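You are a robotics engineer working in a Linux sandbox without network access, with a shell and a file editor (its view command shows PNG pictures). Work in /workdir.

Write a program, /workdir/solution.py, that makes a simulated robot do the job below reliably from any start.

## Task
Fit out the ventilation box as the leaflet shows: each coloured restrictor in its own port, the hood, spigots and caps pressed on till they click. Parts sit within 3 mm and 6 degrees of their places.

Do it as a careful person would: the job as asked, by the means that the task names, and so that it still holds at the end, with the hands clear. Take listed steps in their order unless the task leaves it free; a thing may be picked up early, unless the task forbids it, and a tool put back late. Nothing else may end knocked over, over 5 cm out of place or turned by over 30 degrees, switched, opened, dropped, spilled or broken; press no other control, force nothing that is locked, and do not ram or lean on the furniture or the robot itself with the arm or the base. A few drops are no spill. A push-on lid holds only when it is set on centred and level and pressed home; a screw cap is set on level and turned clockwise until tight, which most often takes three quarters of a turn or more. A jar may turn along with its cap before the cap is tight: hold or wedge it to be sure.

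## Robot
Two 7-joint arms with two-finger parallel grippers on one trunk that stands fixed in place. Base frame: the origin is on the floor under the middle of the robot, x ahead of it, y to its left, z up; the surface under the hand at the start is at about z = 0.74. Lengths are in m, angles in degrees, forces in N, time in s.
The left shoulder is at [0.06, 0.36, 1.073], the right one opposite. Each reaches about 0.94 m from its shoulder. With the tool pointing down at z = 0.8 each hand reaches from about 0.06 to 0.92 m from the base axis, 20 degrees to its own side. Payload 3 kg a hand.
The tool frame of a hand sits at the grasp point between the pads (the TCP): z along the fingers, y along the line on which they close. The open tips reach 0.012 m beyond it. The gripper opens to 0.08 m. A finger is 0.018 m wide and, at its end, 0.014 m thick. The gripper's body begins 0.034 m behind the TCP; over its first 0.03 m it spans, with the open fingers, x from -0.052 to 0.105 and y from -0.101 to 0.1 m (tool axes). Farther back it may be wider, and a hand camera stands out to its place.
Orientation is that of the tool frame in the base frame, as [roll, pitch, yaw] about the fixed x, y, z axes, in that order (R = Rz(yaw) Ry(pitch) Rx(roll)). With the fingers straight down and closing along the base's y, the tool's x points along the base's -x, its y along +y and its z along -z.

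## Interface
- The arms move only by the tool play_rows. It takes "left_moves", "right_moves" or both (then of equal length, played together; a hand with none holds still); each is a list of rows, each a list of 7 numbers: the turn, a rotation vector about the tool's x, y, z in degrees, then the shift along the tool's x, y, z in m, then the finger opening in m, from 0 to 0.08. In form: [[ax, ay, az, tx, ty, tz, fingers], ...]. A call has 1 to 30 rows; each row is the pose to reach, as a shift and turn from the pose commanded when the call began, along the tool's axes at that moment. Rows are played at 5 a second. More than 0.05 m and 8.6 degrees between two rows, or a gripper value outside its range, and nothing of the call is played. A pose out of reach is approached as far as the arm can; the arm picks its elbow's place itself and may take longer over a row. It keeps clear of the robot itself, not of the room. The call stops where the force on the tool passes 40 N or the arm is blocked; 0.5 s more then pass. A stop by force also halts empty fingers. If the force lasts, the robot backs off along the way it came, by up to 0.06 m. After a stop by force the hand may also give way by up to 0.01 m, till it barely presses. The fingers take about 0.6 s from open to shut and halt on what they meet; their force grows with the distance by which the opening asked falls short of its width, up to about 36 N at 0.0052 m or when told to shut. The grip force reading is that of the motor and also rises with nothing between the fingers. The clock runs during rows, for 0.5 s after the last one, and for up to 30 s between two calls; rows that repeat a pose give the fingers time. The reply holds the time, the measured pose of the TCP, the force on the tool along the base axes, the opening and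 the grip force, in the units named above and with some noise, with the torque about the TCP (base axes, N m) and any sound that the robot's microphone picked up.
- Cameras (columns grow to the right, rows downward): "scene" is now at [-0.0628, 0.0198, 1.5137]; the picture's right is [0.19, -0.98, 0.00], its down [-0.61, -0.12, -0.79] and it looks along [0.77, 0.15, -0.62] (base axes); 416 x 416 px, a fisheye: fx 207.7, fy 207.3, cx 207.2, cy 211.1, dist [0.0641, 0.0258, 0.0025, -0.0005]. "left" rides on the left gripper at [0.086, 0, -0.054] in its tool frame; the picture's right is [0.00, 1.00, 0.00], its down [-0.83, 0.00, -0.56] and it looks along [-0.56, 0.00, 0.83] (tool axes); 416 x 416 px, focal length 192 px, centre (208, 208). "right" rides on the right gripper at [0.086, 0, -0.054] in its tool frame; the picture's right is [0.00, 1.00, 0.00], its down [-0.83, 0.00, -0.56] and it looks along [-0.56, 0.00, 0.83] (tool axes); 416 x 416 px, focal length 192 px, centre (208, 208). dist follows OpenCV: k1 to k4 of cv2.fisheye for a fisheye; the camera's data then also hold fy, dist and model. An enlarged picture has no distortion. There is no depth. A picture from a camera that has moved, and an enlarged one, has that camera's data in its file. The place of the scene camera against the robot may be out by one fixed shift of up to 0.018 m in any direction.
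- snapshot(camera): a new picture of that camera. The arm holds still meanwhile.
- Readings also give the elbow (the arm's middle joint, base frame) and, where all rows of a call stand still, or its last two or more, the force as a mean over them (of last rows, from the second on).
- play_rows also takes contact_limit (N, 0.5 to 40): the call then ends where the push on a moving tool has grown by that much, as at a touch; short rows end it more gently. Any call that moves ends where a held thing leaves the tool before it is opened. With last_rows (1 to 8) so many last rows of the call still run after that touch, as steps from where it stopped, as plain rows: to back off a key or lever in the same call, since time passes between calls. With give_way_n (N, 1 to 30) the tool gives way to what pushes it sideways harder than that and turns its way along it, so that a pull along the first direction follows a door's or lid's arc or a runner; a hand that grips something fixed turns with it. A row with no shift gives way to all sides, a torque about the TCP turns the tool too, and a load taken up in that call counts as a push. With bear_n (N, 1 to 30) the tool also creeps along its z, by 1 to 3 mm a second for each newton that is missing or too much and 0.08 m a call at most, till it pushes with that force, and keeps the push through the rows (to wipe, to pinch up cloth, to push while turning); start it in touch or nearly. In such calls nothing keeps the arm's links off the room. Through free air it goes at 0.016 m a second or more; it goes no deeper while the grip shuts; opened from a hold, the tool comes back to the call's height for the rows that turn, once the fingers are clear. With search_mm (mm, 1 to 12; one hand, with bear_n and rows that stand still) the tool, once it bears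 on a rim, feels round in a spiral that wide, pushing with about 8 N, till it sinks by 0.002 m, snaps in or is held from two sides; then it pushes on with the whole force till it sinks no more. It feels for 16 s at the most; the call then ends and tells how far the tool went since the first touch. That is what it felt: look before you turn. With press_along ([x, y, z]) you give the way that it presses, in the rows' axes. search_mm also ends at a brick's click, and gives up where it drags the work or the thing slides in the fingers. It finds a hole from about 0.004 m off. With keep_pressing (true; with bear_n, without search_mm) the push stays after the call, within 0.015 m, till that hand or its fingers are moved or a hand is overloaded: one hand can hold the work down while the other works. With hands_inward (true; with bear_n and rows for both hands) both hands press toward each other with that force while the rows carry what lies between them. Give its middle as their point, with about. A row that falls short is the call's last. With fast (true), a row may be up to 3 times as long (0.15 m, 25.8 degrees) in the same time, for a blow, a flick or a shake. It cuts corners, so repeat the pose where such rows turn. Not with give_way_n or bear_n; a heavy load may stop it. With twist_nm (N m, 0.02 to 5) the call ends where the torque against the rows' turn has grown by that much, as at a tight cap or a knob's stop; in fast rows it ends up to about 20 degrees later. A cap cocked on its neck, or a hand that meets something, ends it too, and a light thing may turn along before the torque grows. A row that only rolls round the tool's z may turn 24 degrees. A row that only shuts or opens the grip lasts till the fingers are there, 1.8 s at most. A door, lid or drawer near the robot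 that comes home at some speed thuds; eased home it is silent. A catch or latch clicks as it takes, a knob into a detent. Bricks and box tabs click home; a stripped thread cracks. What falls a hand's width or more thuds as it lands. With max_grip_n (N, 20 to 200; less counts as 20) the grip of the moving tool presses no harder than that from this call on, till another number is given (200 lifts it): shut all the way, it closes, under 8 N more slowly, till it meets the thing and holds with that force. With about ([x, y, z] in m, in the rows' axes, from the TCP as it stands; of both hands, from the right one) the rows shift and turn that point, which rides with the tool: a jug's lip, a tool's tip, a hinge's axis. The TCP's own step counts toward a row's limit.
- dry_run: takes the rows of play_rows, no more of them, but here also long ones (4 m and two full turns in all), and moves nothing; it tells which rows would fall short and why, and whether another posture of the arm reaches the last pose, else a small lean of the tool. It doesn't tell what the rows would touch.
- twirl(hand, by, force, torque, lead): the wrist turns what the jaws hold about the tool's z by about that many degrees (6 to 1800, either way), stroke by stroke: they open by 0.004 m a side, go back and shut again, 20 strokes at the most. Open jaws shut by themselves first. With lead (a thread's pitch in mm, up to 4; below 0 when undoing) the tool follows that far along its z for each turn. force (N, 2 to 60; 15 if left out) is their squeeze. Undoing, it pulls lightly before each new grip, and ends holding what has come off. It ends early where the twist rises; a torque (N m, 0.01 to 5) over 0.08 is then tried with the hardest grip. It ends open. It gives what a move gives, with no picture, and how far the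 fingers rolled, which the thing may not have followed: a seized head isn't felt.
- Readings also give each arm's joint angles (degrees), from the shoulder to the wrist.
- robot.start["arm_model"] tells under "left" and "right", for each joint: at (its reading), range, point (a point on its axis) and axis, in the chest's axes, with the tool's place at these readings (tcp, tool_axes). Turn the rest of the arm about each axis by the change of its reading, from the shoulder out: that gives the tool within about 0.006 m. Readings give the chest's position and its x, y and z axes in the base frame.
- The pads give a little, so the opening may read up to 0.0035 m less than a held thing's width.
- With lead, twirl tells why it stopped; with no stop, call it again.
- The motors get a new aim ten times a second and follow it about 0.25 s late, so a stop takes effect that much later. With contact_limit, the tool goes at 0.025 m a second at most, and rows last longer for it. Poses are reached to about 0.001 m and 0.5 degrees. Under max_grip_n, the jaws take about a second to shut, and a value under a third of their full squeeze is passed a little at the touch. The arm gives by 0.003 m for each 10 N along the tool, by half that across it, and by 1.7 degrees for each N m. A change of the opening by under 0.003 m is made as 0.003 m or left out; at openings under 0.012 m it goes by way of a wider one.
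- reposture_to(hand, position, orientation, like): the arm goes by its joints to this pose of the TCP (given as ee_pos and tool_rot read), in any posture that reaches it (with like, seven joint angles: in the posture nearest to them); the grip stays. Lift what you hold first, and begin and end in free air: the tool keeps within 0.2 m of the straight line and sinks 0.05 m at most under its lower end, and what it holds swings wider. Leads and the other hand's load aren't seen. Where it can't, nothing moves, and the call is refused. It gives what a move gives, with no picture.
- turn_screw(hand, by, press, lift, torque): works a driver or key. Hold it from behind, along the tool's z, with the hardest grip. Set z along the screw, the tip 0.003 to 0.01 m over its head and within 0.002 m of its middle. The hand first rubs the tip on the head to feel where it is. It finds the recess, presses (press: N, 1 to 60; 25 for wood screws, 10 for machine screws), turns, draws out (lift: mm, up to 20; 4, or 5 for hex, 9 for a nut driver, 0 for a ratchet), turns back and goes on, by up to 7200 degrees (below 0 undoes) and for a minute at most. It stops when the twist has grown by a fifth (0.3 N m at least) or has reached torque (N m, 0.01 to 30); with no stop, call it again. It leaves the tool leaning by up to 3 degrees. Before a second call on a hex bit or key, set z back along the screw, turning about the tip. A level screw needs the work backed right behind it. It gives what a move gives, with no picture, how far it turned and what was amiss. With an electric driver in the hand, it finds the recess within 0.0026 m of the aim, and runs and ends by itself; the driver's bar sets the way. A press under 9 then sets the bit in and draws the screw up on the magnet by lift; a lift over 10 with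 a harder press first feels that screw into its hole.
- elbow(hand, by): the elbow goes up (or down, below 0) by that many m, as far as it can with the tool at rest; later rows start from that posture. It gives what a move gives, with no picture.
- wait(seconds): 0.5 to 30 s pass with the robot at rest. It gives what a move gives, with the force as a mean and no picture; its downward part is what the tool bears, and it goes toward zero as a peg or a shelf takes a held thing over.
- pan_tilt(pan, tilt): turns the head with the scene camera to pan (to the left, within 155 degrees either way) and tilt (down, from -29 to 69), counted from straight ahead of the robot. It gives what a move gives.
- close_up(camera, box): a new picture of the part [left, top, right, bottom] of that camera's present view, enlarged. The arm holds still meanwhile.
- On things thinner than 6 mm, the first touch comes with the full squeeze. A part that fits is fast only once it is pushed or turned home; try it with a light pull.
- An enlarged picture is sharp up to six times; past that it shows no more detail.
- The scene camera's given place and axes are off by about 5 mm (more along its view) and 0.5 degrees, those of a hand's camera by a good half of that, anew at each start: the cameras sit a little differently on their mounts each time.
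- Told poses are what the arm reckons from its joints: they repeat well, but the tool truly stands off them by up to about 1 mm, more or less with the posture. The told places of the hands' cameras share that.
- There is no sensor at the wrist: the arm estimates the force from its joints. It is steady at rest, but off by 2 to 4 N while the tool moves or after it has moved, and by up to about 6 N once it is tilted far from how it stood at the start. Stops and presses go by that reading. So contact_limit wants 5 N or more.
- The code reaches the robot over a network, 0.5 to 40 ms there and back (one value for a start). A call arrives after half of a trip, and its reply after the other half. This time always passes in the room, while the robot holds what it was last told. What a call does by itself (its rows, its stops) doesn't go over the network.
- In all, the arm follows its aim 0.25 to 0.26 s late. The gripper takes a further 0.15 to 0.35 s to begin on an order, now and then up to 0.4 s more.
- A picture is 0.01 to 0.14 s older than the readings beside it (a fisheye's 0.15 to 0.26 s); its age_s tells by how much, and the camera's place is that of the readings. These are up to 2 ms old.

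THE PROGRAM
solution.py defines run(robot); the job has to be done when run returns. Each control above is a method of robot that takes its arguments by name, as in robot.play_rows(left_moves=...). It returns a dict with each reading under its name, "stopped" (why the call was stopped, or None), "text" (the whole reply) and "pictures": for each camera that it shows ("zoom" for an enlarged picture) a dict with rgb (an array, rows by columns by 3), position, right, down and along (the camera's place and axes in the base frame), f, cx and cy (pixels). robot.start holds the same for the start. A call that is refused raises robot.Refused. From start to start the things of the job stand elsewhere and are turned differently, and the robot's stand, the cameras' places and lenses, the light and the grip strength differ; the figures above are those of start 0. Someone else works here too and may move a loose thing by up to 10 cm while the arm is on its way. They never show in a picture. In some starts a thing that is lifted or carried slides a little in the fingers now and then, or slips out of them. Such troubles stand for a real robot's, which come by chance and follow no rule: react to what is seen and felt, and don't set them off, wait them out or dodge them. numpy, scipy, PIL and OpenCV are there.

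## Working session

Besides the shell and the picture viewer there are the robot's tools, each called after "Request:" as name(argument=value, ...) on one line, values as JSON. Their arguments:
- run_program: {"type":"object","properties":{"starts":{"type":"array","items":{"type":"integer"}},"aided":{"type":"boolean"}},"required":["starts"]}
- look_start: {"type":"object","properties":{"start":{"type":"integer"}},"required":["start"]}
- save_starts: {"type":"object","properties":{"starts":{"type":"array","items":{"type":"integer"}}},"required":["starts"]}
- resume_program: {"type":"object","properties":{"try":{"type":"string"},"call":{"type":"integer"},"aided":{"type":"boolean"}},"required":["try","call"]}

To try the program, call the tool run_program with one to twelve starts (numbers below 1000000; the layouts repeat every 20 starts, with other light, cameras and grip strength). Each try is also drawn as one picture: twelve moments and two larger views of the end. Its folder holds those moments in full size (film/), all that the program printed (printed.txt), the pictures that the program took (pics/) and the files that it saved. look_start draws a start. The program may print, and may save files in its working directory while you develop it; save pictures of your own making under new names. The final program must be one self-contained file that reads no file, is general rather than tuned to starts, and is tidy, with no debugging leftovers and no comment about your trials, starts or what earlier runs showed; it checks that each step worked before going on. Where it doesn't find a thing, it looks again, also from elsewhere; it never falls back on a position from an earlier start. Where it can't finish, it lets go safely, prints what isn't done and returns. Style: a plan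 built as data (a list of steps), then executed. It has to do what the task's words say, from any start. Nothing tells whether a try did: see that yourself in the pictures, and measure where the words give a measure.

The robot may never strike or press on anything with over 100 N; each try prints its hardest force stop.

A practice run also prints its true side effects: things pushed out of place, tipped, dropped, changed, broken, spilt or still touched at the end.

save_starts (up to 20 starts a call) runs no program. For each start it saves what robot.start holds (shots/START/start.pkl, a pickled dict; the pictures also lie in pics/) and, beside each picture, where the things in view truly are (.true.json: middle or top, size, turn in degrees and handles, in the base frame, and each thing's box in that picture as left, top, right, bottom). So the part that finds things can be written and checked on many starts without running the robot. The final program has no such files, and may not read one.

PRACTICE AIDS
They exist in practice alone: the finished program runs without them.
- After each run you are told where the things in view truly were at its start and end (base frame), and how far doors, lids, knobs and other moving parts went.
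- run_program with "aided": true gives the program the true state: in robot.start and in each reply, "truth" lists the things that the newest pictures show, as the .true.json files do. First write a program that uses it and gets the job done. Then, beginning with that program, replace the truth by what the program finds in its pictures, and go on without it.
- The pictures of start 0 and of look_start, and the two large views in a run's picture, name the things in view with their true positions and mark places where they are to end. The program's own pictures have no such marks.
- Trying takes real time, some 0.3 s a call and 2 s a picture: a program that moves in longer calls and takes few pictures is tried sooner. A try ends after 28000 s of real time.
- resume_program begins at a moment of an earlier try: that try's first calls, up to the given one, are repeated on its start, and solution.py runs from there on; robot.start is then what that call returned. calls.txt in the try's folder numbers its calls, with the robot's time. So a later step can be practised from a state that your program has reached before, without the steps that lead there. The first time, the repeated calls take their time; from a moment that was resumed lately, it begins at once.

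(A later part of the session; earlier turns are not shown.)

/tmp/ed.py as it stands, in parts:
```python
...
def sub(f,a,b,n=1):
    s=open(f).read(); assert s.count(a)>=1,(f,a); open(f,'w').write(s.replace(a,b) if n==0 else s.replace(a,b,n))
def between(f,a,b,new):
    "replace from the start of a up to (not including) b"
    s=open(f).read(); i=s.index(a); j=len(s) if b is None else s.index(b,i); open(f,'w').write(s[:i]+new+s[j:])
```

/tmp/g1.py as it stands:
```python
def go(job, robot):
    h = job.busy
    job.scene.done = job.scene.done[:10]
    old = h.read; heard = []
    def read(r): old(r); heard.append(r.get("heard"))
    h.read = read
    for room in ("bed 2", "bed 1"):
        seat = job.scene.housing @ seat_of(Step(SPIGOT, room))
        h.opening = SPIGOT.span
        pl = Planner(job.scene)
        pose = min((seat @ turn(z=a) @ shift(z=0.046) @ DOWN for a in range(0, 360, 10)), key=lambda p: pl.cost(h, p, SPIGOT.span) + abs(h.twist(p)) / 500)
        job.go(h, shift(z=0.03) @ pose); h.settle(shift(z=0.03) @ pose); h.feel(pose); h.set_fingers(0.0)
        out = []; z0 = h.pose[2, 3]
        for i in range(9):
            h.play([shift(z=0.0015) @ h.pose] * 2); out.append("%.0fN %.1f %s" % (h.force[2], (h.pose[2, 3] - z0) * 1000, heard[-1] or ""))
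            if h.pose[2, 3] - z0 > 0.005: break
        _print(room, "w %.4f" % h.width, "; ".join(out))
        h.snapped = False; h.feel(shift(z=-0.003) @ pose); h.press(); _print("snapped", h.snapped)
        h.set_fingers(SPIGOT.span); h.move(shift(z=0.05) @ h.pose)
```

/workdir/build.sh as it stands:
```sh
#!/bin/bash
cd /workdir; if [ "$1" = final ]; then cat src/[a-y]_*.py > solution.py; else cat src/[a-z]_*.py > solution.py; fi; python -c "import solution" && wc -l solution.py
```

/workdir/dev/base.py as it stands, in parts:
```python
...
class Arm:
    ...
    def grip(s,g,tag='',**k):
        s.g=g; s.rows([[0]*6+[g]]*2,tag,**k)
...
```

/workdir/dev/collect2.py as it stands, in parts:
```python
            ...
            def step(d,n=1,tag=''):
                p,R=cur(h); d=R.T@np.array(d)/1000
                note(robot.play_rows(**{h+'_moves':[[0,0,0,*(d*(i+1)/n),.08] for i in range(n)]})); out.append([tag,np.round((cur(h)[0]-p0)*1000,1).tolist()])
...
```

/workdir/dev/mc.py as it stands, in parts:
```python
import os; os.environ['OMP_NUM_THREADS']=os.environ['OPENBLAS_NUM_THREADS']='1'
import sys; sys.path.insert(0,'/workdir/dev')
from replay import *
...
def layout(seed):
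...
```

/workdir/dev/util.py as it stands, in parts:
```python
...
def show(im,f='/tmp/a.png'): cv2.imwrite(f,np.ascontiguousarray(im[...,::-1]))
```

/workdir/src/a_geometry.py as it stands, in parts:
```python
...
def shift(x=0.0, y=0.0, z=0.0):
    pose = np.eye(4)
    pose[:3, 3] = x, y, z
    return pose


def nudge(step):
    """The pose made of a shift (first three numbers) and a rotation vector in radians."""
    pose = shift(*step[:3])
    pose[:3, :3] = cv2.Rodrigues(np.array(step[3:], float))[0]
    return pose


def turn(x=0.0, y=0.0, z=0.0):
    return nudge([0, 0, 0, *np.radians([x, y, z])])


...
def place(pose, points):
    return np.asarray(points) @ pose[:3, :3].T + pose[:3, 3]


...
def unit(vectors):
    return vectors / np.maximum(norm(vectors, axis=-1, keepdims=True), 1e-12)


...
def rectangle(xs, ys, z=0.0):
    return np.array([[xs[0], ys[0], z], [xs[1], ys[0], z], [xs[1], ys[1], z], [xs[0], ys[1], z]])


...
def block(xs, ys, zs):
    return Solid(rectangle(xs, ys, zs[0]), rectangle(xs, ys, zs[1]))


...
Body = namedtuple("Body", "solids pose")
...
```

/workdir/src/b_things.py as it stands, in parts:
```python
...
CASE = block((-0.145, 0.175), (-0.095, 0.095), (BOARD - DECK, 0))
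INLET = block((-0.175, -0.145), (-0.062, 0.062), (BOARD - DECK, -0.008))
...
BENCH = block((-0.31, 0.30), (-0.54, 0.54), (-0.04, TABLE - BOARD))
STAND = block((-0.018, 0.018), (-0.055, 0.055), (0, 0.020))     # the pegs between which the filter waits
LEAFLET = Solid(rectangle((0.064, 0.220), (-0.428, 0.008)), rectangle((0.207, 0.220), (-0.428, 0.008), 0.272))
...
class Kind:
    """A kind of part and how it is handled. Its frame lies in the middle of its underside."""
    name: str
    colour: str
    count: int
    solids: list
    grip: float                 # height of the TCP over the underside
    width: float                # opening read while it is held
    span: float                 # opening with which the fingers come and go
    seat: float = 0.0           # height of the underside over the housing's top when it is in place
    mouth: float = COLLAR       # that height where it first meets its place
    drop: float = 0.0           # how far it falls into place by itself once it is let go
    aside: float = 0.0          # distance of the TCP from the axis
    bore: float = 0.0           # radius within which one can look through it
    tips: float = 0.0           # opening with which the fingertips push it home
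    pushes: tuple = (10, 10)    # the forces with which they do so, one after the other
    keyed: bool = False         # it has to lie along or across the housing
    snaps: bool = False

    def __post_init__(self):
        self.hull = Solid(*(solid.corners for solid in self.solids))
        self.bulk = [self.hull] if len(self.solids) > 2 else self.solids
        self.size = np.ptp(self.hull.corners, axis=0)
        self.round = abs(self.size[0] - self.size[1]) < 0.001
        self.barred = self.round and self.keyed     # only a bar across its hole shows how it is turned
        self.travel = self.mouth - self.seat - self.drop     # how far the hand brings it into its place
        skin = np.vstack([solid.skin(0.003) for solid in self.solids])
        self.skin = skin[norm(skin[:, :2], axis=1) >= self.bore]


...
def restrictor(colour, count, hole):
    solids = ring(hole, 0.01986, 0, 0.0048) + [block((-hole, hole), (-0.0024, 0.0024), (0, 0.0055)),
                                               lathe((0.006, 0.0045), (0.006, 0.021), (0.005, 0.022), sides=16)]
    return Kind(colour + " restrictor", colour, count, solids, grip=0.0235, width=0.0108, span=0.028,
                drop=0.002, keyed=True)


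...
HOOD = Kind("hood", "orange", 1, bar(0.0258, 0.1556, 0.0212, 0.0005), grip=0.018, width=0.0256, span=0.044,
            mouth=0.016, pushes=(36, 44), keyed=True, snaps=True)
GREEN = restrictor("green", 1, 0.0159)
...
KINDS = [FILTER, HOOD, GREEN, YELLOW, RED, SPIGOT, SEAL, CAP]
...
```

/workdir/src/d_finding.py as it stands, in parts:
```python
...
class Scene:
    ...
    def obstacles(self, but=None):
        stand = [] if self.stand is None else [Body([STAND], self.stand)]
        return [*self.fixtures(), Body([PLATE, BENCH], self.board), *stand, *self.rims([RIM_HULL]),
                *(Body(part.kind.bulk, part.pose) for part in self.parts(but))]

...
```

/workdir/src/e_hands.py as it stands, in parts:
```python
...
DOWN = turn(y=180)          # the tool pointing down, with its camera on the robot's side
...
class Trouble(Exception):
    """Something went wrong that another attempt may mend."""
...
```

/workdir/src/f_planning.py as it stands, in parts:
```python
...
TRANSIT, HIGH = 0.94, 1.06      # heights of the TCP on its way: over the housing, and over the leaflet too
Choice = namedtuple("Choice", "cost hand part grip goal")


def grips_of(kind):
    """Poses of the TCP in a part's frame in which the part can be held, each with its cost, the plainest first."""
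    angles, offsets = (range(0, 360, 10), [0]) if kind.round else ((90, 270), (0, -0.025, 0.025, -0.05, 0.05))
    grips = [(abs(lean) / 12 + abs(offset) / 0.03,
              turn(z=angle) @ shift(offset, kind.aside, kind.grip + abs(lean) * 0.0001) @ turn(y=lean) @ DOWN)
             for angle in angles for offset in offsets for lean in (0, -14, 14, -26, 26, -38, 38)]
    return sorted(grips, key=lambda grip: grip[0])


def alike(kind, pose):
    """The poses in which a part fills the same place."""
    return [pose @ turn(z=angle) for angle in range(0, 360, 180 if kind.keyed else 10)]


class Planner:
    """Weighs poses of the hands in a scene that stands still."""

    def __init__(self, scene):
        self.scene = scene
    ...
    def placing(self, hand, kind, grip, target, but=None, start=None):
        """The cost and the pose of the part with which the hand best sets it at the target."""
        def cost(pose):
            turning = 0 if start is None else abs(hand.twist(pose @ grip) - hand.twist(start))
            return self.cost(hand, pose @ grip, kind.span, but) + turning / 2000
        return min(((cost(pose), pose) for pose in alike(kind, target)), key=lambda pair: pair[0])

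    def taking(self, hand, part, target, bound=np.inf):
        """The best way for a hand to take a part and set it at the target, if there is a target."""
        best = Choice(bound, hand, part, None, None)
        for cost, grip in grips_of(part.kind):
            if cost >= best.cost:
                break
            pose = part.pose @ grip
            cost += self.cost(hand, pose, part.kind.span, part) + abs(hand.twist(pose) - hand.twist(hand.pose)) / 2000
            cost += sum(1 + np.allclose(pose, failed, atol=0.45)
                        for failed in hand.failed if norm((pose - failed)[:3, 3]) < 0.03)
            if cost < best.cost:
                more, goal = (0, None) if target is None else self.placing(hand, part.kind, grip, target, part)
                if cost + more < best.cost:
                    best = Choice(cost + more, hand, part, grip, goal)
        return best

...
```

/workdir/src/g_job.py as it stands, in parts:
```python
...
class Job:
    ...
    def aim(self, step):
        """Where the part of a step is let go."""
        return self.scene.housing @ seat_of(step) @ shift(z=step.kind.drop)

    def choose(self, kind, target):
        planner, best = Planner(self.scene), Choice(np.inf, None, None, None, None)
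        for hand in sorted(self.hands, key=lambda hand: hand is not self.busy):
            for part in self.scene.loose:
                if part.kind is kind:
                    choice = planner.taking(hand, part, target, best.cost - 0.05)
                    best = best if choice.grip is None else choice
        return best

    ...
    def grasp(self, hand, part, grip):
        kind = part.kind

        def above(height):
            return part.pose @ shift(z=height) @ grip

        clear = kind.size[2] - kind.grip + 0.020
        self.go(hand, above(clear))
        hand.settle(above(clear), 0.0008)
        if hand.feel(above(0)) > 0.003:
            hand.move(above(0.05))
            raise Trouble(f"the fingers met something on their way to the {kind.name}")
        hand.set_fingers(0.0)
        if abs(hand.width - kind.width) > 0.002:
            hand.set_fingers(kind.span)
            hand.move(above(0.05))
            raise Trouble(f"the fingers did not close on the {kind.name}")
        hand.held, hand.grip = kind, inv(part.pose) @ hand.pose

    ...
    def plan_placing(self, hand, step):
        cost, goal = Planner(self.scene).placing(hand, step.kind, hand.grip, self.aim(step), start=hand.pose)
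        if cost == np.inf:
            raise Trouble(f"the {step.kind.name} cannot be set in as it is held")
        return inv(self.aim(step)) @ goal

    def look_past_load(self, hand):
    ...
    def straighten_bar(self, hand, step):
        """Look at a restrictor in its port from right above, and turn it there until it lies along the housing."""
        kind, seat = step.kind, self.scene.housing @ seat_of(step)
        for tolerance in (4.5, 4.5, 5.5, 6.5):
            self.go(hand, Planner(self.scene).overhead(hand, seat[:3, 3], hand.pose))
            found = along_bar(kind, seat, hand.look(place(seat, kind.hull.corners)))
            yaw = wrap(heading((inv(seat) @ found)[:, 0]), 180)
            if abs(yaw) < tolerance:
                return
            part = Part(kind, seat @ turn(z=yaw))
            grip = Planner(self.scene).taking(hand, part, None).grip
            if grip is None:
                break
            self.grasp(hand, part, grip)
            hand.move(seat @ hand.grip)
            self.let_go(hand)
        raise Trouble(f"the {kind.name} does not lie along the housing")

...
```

View /tmp/a.png

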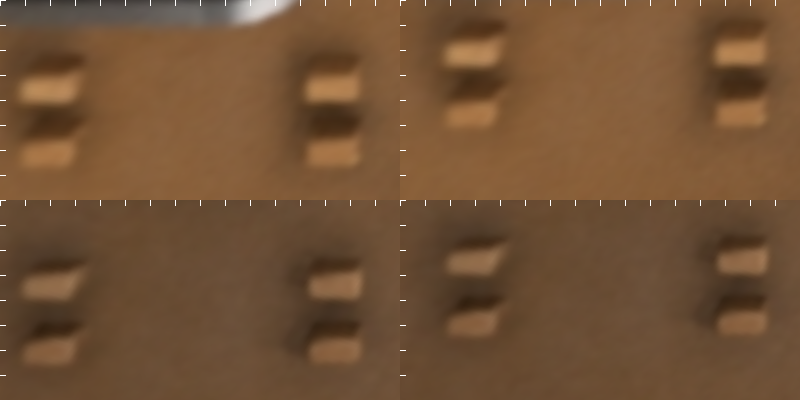

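```bash
cd /workdir && cat /tmp/mc1.txt | tail -n +12; cat > /tmp/e1.py <<'E'
import sys; sys.path.insert(0,'/workdir/dev')
from ed import *
sub(B,"STAND = block((-0.018, 0.018), (-0.055, 0.055), (0, 0.020))     # the pegs between which the filter waits",
 "PEGS = [block((-0.018, 0.018), (y - 0.012, y + 0.012), (0, 0.013)) for y in (-0.055, 0.055)]    # the filter's stand")
sub(D,"Body([STAND], self.stand)","Body(PEGS, self.stand)")
between(F,"def grips_of(kind):","def alike(",'''def grips_of(kind):
    """Poses of the TCP in a part's frame in which the part can be held, each with its cost, the plainest first."""
    angles, offsets = (range(0, 360, 10), [0]) if kind.round else ((90, 270), (0, -0.025, 0.025, -0.05, 0.05))
    leans = itertools.product((0, -14, 14, -26, 26, -38, 38), (0, -15, 15) if kind.barred else (0,))
    grips = [(abs(lean) / 12 + abs(roll) / 6 + abs(offset) / 0.03,
              turn(z=angle) @ shift(offset, kind.aside, kind.grip + abs(lean) * 0.0001 + abs(roll) * 0.0002)
              @ turn(x=roll) @ turn(y=lean) @ DOWN)
             for lean, roll in leans for angle in angles for offset in offsets]
    return sorted(grips, key=lambda grip: grip[0])


def squared(kind, grip):
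    """What becomes of a grip when the closing fingers tip the part to lie square between them."""
    tip, tcp = np.cross(grip[:3, 1], unit(grip[:3, 1] * (1, 1, 0))), shift(*grip[:3, 3])
    return tcp @ nudge([0, 0, -norm(tip) * kind.size[0] / 2, *tip]) @ inv(tcp) @ grip


''')
sub(F,'''                more, goal = (0, None) if target is None else self.placing(hand, part.kind, grip, target, part)
                if cost + more < best.cost:
                    best = Choice(cost + more, hand, part, grip, goal)
''','''                cost += 0 if target is None else self.placing(hand, part.kind, squared(part.kind, grip), target, part)[0]
                if cost < best.cost:
                    best = Choice(cost, hand, part, grip)
''')
sub(F,'"cost hand part grip goal"','"cost hand part grip"')
sub(F,'Choice(bound, hand, part, None, None)','Choice(bound, hand, part, None)')
sub(G,'Choice(np.inf, None, None, None, None)','Choice(np.inf, None, None, None)')
sub(G,'hand.held, hand.grip = kind, inv(part.pose) @ hand.pose','hand.held, hand.grip = kind, squared(kind, inv(part.pose) @ hand.pose)')
sub(G,'''        cost, goal = Planner(self.scene).placing(hand, step.kind, hand.grip, self.aim(step), start=hand.pose)
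        if cost == np.inf:
            raise Trouble(f"the {step.kind.name} cannot be set in as it is held")
        return inv(self.aim(step)) @ goal
''','''        """How the held part is best turned in its place. The last millimetres down are felt, not planned."""
        near = shift(z=0.003) @ self.aim(step)
        cost, goal = Planner(self.scene).placing(hand, step.kind, hand.grip, near, start=hand.pose)
        if cost == np.inf:
            raise Trouble(f"the {step.kind.name} cannot be set in as it is held")
        return inv(near) @ goal
''')
E
python /tmp/e1.py; grep -n "\.goal\|STAND" src/*.py; cat dev/ed.py; pgrep -f mc.py; time python dev/mc.py 89,103,143,147,56,36; python /tmp/t45.py 2>&1 | sed -n '15,18p'
```

```text
A,B,C,D,Eh,F,G,Z=['/workdir/src/'+n for n in 'a_geometry.py b_things.py c_vision.py d_finding.py e_hands.py f_planning.py g_job.py z_debug.py'.split()]
def sub(f,a,b,n=1):
    s=open(f).read(); assert s.count(a)>=1,(f,a); open(f,'w').write(s.replace(a,b) if n==0 else s.replace(a,b,n))
def between(f,a,b,new):
    "replace from the start of a up to (not including) b"
    s=open(f).read(); i=s.index(a); j=len(s) if b is None else s.index(b,i); open(f,'w').write(s[:i]+new+s[j:])
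6681
6712
6713
89 55 ('yellow r', 'bed 2', 'd', 6.3, (-0.02, -0.2), 0.64)
103 67 ('yellow r', 'bed 2', 'Xinf/inf', inf, (-0.14, 0.09), 0.58)
143 39 ('hood', 'slot', 'Xinf/inf', inf, (0.01, 0.32), 0.72)
56 18 ('red rest', 'study', 'd', 3.9, (-0.18, 0.18), 0.37)
36 26 ('yellow r', 'bed 2', 'd', 3.4, (-0.22, 0.12), 0.33)
left True 4.7809962845101355 (np.float64(20.407935814790708), np.float64(23.19477486849459))
left False 5.50753147018702 (np.float64(20.407935814790708), np.float64(23.19477486849459))
right True 4.244528942673443 (np.float64(20.407935814790783), np.float64(118.50337882838971))
right False 4.990897220910141 (np.float64(20.407935814790783), np.float64(118.50337882838971))
real	2m9.222s
user	2m18.431s
sys	0m0.189s
```

```bash
cd /workdir && cat /tmp/mc1.txt | tail -n +12; pkill -f mc.py; cat > /tmp/t50.py <<'E'
import sys; sys.path.insert(0,'/workdir/dev')
from mc import *
seeds=list(map(int,sys.argv[1].split(',')))
im=np.full((400,len(seeds)*600,3),255,'u1')
for n,k in enumerate(seeds):
    S=layout(k).scene; B=S.board; o=np.array([n*600+300,200])
    def P(T,pts): q=place(inv(B)@T,pts); return np.int32(o+np.c_[-q[:,1],-q[:,0]]*640)
    cv2.polylines(im,[P(B,rectangle((-.265,.265),(-.428,.428)))],True,(150,100,50)); cv2.polylines(im,[P(B,rectangle((.064,.22),(-.428,.008)))],True,(0,0,0))
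    for s in [CASE,INLET]: cv2.fillConvexPoly(im,cv2.convexHull(P(S.housing,s.corners)),(150,150,150))
    for s in PEGS: cv2.fillConvexPoly(im,cv2.convexHull(P(S.stand,s.corners)),(150,100,50))
    cv2.putText(im,'%d %s'%(k,B[:2,3]),tuple(o+(-240,-140)),0,.6,(0,0,0))
    for p in S.loose:
        col=[(200,200,255),(255,128,0),(0,180,0),(220,200,0),(255,0,0),(0,0,0),(0,0,255),(255,150,255)][KINDS.index(p.kind)]
        cv2.fillConvexPoly(im,cv2.convexHull(P(p.pose,p.kind.hull.corners)),col)
show(im)
E
python /tmp/t50.py 103,143
```

```text
168 28 ('green re', 'lounge', 'd', 4.8, (-0.19, 0.11), 0.36)
```

View /tmp/a.png

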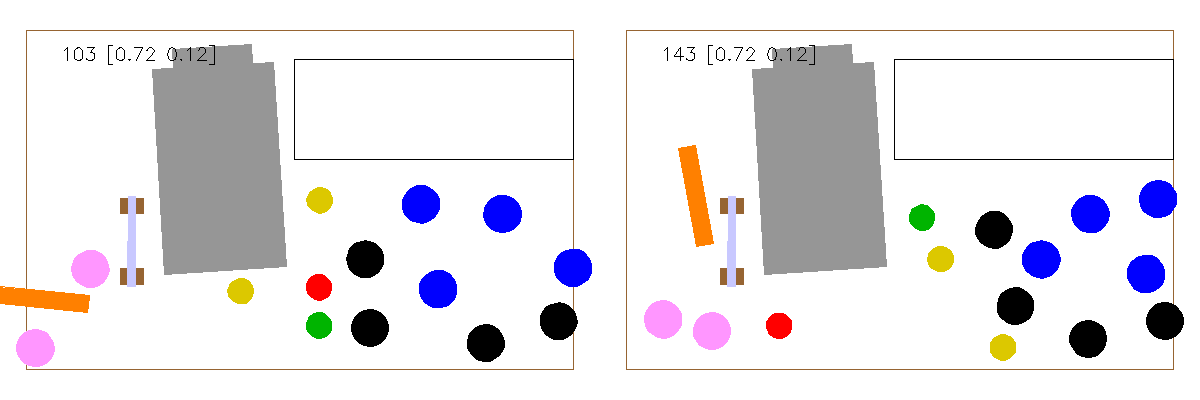

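```bash
cd /workdir && cat > /tmp/e1.py <<'E'
import sys; sys.path.insert(0,'/workdir/dev')
from ed import *
between(F,"    leans = itertools.product(","    return sorted(grips",'''    grips = [(abs(lean) / 12 + abs(roll) / 6 + abs(offset) / 0.03,
              turn(z=angle) @ shift(offset, kind.aside, kind.grip + abs(lean) / 10000 + abs(roll) * kind.span / 120)
              @ turn(x=roll) @ turn(y=lean) @ DOWN)
             for angle in angles for offset in offsets for lean in (0, -14, 14, -26, 26, -38, 38) for roll in kind.rolls]
''')
sub(B,"    keyed: bool = False ","    rolls: tuple = (0,)         # angles by which the line on which the fingers close on it may slope\n    keyed: bool = False ")
sub(B,"mouth=0.016, pushes=(36, 44), keyed","mouth=0.016, pushes=(36, 44), rolls=(0, -15, 15), keyed")
sub(B,"drop=0.002, keyed=True)","drop=0.002, rolls=(0, -15, 15), keyed=True)")
E
python /tmp/e1.py; ./build.sh; python dev/mc.py 89,143; grep -n "STEP" runs/027_start158/log.txt | head -6; grep -n "STEP" runs/027_start156/log.txt | head -3; python dev/res.py 027_start158 129 <(echo 'def go(job,robot): rest(job,2)')
```

```text
1635 solution.py
89 34 ('yellow r', 'bed 2', 'd', 6.1, (-0.02, -0.2), 0.64)
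143 27 ('hood', 'slot', 'd', 4.8, (0.01, 0.32), 0.72)
6:  68.9 STEP #24 filter slot
19:  90.1 STEP #43 hood slot
26: 102.5 STEP #52 hood slot
40: 135.5 STEP #78 green restrictor lounge
54: 161.7 STEP #103 yellow restrictor bed 1
68: 192.4 STEP #129 yellow restrictor bed 2
5:  35.5 STEP #23 filter slot
18:  90.3 STEP #46 hood slot
31: 118.1 STEP #69 green restrictor lounge
left 3 None
```

```bash
cd /workdir && printf 'def go(job,robot):\n    job.scene.done.append(STEPS[3]); rest(job,2)\n' > /tmp/g1.py && python dev/res.py 027_start158 129 /tmp/g1.py; tail -3 runs/027_start158/calls.txt; sed -n '129,131p' runs/027_start158/calls.txt
```

```text
left 3 None
128 192.4 s play_rows
129 192.4 s close_up
130 224.0 s play_rows
129 192.4 s close_up
130 224.0 s play_rows
```

Request:
resume_program(try="027_start158", call=129, aided=true)

```text
start 158: the program ran to its end; ended at 285 s after 63 calls; force stops 0; side effects: none; picture: runs/028_start158/film.png
truly, at the start (base frame, m): air distribution housing middle [0.588, 0.095, 0.793], turned -92.0 degrees; pleated filter middle [0.591, 0.345, 0.785], turned -92.0 degrees; green flow restrictor middle [0.394, 0.18, 0.76], turned 54.0 degrees; yellow flow restrictor middle [0.642, -0.134, 0.76], turned 172.0 degrees; red flow restrictor middle [0.451, 0.254, 0.76], turned 73.0 degrees; yellow flow restrictor middle [0.436, 0.026, 0.76], turned 31.0 degrees; blue duct seal middle [0.524, -0.223, 0.754], turned -92.0 degrees; blue duct seal middle [0.516, -0.335, 0.754], turned 21.0 degrees; blue duct seal middle [0.601, -0.214, 0.754], turned -11.0 degrees; blue duct seal middle [0.633, -0.311, 0.754], turned -63.0 degrees; orange filter hood middle [0.619, 0.495, 0.759], turned -169.0 degrees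; black duct spigot middle [0.438, -0.079, 0.774], turned 17.0 degrees; black duct spigot middle [0.414, -0.216, 0.774], turned 53.0 degrees; black duct spigot middle [0.38, -0.323, 0.774], turned -143.0 degrees; black duct spigot middle [0.526, -0.138, 0.774], turned -92.0 degrees; white blanking cap middle [0.451, 0.33, 0.757], turned -92.0 degrees
truly, at the end (base frame, m): air distribution housing middle [0.588, 0.095, 0.793], turned -92.0 degrees; green flow restrictor middle [0.634, 0.129, 0.84], turned 87.0 degrees; yellow flow restrictor middle [0.543, 0.047, 0.84], turned 88.0 degrees; red flow restrictor middle [0.546, 0.132, 0.84], turned 88.0 degrees; yellow flow restrictor middle [0.628, -0.042, 0.84], turned -94.0 degrees; blue duct seal middle [0.524, -0.223, 0.754], turned -92.0 degrees; blue duct seal middle [0.516, -0.335, 0.754], turned 21.0 degrees; blue duct seal middle [0.601, -0.214, 0.754], turned -11.0 degrees; blue duct seal middle [0.633, -0.311, 0.754], turned -63.0 degrees; orange filter hood middle [0.592, 0.202, 0.84], turned -92.0 degrees; black duct spigot middle [0.438, -0.079, 0.774], turned 17.0 degrees; black duct spigot middle [0.414, -0.216, 0.774], turned 53.0 degrees; black duct spigot middle [0.38, -0.323, 0.774], turned -143.0 degrees; black duct spigot middle [0.526, -0.138, 0.774], turned -92.0 degrees; white blanking cap middle [0.451, 0.33, 0.757], turned -92.0 degrees; white blanking cap middle [0.501, 0.517, 0.756], turned -179.0 degrees
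done 6
```

```bash
cd /workdir && head -18 runs/028_start158/log.txt | cut -c1-200; printf 'def go(job,robot):\n    HOOD.rolls=(-15,15); job.scene.done=STEPS[:1]; rest(job,1)\n' > /tmp/g1.py; grep -n "STEP" runs/027_start159/log.txt | head -3; python dev/res.py 027_start156 46 /tmp/g1.py
```

```text
   0.0 STEP #0 yellow restrictor bed 2
   0.0  #0 take right cost 4.9 lean 20 [ 640. -134.  749.] 
 212.2   #6 measure 0.89/0.30 [ 0.9 -1.5  0.7] slant 1 vs truth [-0.7 -1.   0.7]
 219.4   #9 feel from [ 0.2 -0.1] to [-0.2 -0.1 -0.1] F [-1.7  0.7  0.9]
 220.8   closed 0.0106
 222.1   w 0.0106 twist -55 q [  9  34  10 120 -15  12 -90]
 227.2   #14 grip 0.88 [ 1.   0.2  0.2  0.   0.  -0. ] w 0.0106 vs truth [-2.7 -0.1  1. ]
 227.2   #14 track 0.80/1.36 [ 0.8 -1.7  0.1 -0.  -0.   0.3] z -0.0
 228.5   #16 grip 0.83 [ 0.4 -0.3  0.1  0.  -0.   0. ] w 0.0106 vs truth [-2.7 -0.7  1.4]
 228.5   #16 track 0.81/0.97 [-0.4  0.4  0.  -0.  -0.1  0. ] z 0.0
 228.5   #17 grip 0.95 [-0.4  0.1  0.1  0.3 -0.1  0. ] w 0.0106 vs truth [-2.4 -0.3  1.3]
 231.1   #19 feel from [ 0.  -0.3] to [-0.1 -0.4 -0.5] F [-1.6  0.3  0.5]
 233.5   #22 sits 0.97/0.08 [-0.3  0.5  0.1 -0.3 -0.3 -3.6] True vs truth [-2.1 -0.7  0.1] yaw -4
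 236.3   #25 bar -5
 242.9   #30 feel from [-0.1  0.3] to [ 0.1 -0.6 -0.1] F [-1.1  1.9  0.7]
 244.4   closed 0.0106
 250.5   #37 bar 0
 250.5 STEP #37 red restrictor study
5:  36.4 STEP #22 filter slot
18:  88.7 STEP #42 hood slot
31: 117.6 STEP #64 green restrictor lounge
left 0 None
```

Request:
resume_program(try="027_start156", call=46, aided=true)

```text
start 156: the program ran to its end; ended at 138 s after 47 calls; force stops 0; side effects: none; picture: runs/029_start156/film.png
truly, at the start (base frame, m): air distribution housing middle [0.584, 0.15, 0.793], turned -92.0 degrees; pleated filter middle [0.586, 0.401, 0.785], turned -92.0 degrees; green flow restrictor middle [0.413, 0.229, 0.76], turned -7.0 degrees; yellow flow restrictor middle [0.597, -0.082, 0.76], turned -17.0 degrees; red flow restrictor middle [0.438, 0.285, 0.76], turned -92.0 degrees; yellow flow restrictor middle [0.414, 0.117, 0.76], turned -42.0 degrees; blue duct seal middle [0.435, -0.166, 0.754], turned 44.0 degrees; blue duct seal middle [0.518, -0.253, 0.754], turned -92.0 degrees; blue duct seal middle [0.61, -0.17, 0.754], turned -92.0 degrees; blue duct seal middle [0.625, -0.254, 0.754], turned -44.0 degrees; orange filter hood middle [0.63, 0.535, 0.759], turned -158.0 degrees; black duct spigot middle [0.432, -0.08, 0.774], turned -92.0 degrees; black duct spigot middle [0.402, 0.011, 0.774], turned 110.0 degrees; black duct spigot middle [0.428, -0.25, 0.774], turned -92.0 degrees; black duct spigot middle [0.516, -0.076, 0.774], turned -20.0 degrees; white blanking cap middle [0.401, 0.41, 0.757], turned -162.0 degrees
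truly, at the end (base frame, m): air distribution housing middle [0.584, 0.15, 0.793], turned -92.0 degrees; green flow restrictor middle [0.413, 0.229, 0.76], turned -7.0 degrees; yellow flow restrictor middle [0.597, -0.082, 0.76], turned -17.0 degrees; red flow restrictor middle [0.438, 0.285, 0.76], turned -92.0 degrees; yellow flow restrictor middle [0.414, 0.117, 0.76], turned -42.0 degrees; blue duct seal middle [0.435, -0.166, 0.754], turned 44.0 degrees; blue duct seal middle [0.518, -0.253, 0.754], turned -92.0 degrees; blue duct seal middle [0.61, -0.17, 0.754], turned -92.0 degrees; blue duct seal middle [0.625, -0.254, 0.754], turned -44.0 degrees; orange filter hood middle [0.587, 0.257, 0.84], turned -92.0 degrees; black duct spigot middle [0.432, -0.08, 0.774], turned -92.0 degrees; black duct spigot middle [0.402, 0.011, 0.774], turned 110.0 degrees; black duct spigot middle [0.428, -0.25, 0.774], turned -92.0 degrees; black duct spigot middle [0.516, -0.076, 0.774], turned -20.0 degrees; white blanking cap middle [0.401, 0.41, 0.757], turned -162.0 degrees; white blanking cap middle [0.433, 0.546, 0.757], turned 102.0 degrees
done 2
```

```bash
cd /workdir && head -24 runs/029_start156/log.txt | cut -c1-200; ./build.sh; (nohup python dev/mc.py 176:400 > /tmp/mc2.txt 2>&1 &)
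```

```text
   0.0 STEP #0 hood slot
   0.0  #0 take left cost 3.3 lean 15 [632. 536. 749.] 
  96.4   #4 measure 0.98/0.36 [-2.5 -0.3 -0.1] slant 0 vs truth [-1.   1.   0.6]
 101.1   #7 feel from [-0.1 -0.4] to [ 0.2  0.8 -0.5] F [-3.3 -1.9  2.2]
 102.9   closed 0.0264
 104.2   w 0.0262 twist -40 q [-24  31   5 126 -20   9 -69]
 108.7   #12 grip 0.95 [ 1.7  0.9  0.8  0.  -0.3 -0.1] w 0.0262 vs truth [-2.   1.5  1.9]
 108.7   #12 track 0.74/1.08 [-0.2 -0.3 -0.   0.   0.   0. ] z -0.1
 109.9   #14 grip 0.97 [-0.4  0.2  0.6  0.  -0.2 -0.1] w 0.0262 vs truth [-1.4  1.7  2.3]
 109.9   #14 track 0.71/0.60 [-0.1 -0.2 -0.1  0.1 -0.   0.1] z -0.1
 109.9   #15 grip 0.94 [-0.3  0.1  0.6  0.1 -0.2 -0. ] w 0.0262 vs truth [-1.1  1.7  1.6]
 114.8   #21 feel from [-0.3 -0.6] to [-0.5  0.2 21.1] F [-0.4  0.  -0.9]
 117.7   #25 grip 0.97 [ 0.2 -0.2  0.4  0.   0.1  0.2] w 0.0262 vs truth [-1.5  1.   1.2]
 117.7   #25 track 0.74/1.11 [ 0.1  0.3  0.1  0.   0.  -0.1] z -0.0
 118.9   #27 grip 0.97 [-0.   0.1  0.3  0.   0.  -0. ] w 0.0262 vs truth [-1.9  1.3  0.7]
 118.9   #27 track 0.73/0.62 [-0.  -0.4 -0.   0.1 -0.   0. ] z -0.1
 118.9   #28 grip 0.94 [-0.3  0.1  0.4  0.   0.   0. ] w 0.0262 vs truth [-1.7  1.4  0.3]
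 121.8   #31 feel from [-0.2  0. ] to [ 0.1 -0.1 19.6] F [-2.2 -0.4  1.3]
 127.5   #38 feel from [-0.6 -0.5] to [-0.4 -0.1 19.7] F [-0.9 -2.8  0.9]
 132.4   #42 feel from [-0.  -0.1] to [-0.3  0.6  4.8] F [-0.6 -2.1  3.2]
 135.7   #45 press True [-1 -2 10]-1.0 [-9  2 20]-2.6 [-6  1  1]-2.7
 138.5 END cpu 2 done 2
1635 solution.py
```

```bash
cd /workdir && pkill -f mc.py; cat > /tmp/e1.py <<'E'
import sys; sys.path.insert(0,'/workdir/dev')
from ed import *
sub(F,"def grips_of(kind):","def grips_of(kind, rolls):")
sub(F,"for roll in kind.rolls]","for roll in rolls]")
sub(F,"for cost, grip in grips_of(part.kind):","for cost, grip in grips_of(part.kind, part.kind.rolls if target is None else [0]):")
sub(F,"self.placing(hand, part.kind, squared(part.kind, grip), target, part)[0]","self.placing(hand, part.kind, grip, target, part)[0]")
sub(G,"Planner(self.scene).taking(hand, part, None).grip","Planner(self.scene).taking(hand, part, seat).grip")
sub(B,"# angles by which the line on which the fingers close on it may slope","# sideways leans of the tool with which it may be lifted out of a corner")
sub(G,"hand.held, hand.grip = kind, squared(kind, inv(part.pose) @ hand.pose)","hand.held, hand.grip = kind, squared(kind, inv(part.pose) @ hand.pose)")
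E
python /tmp/e1.py; ./build.sh; (nohup python dev/mc.py 176:400 > /tmp/mc2.txt 2>&1 &)
```

```text
1635 solution.py
```

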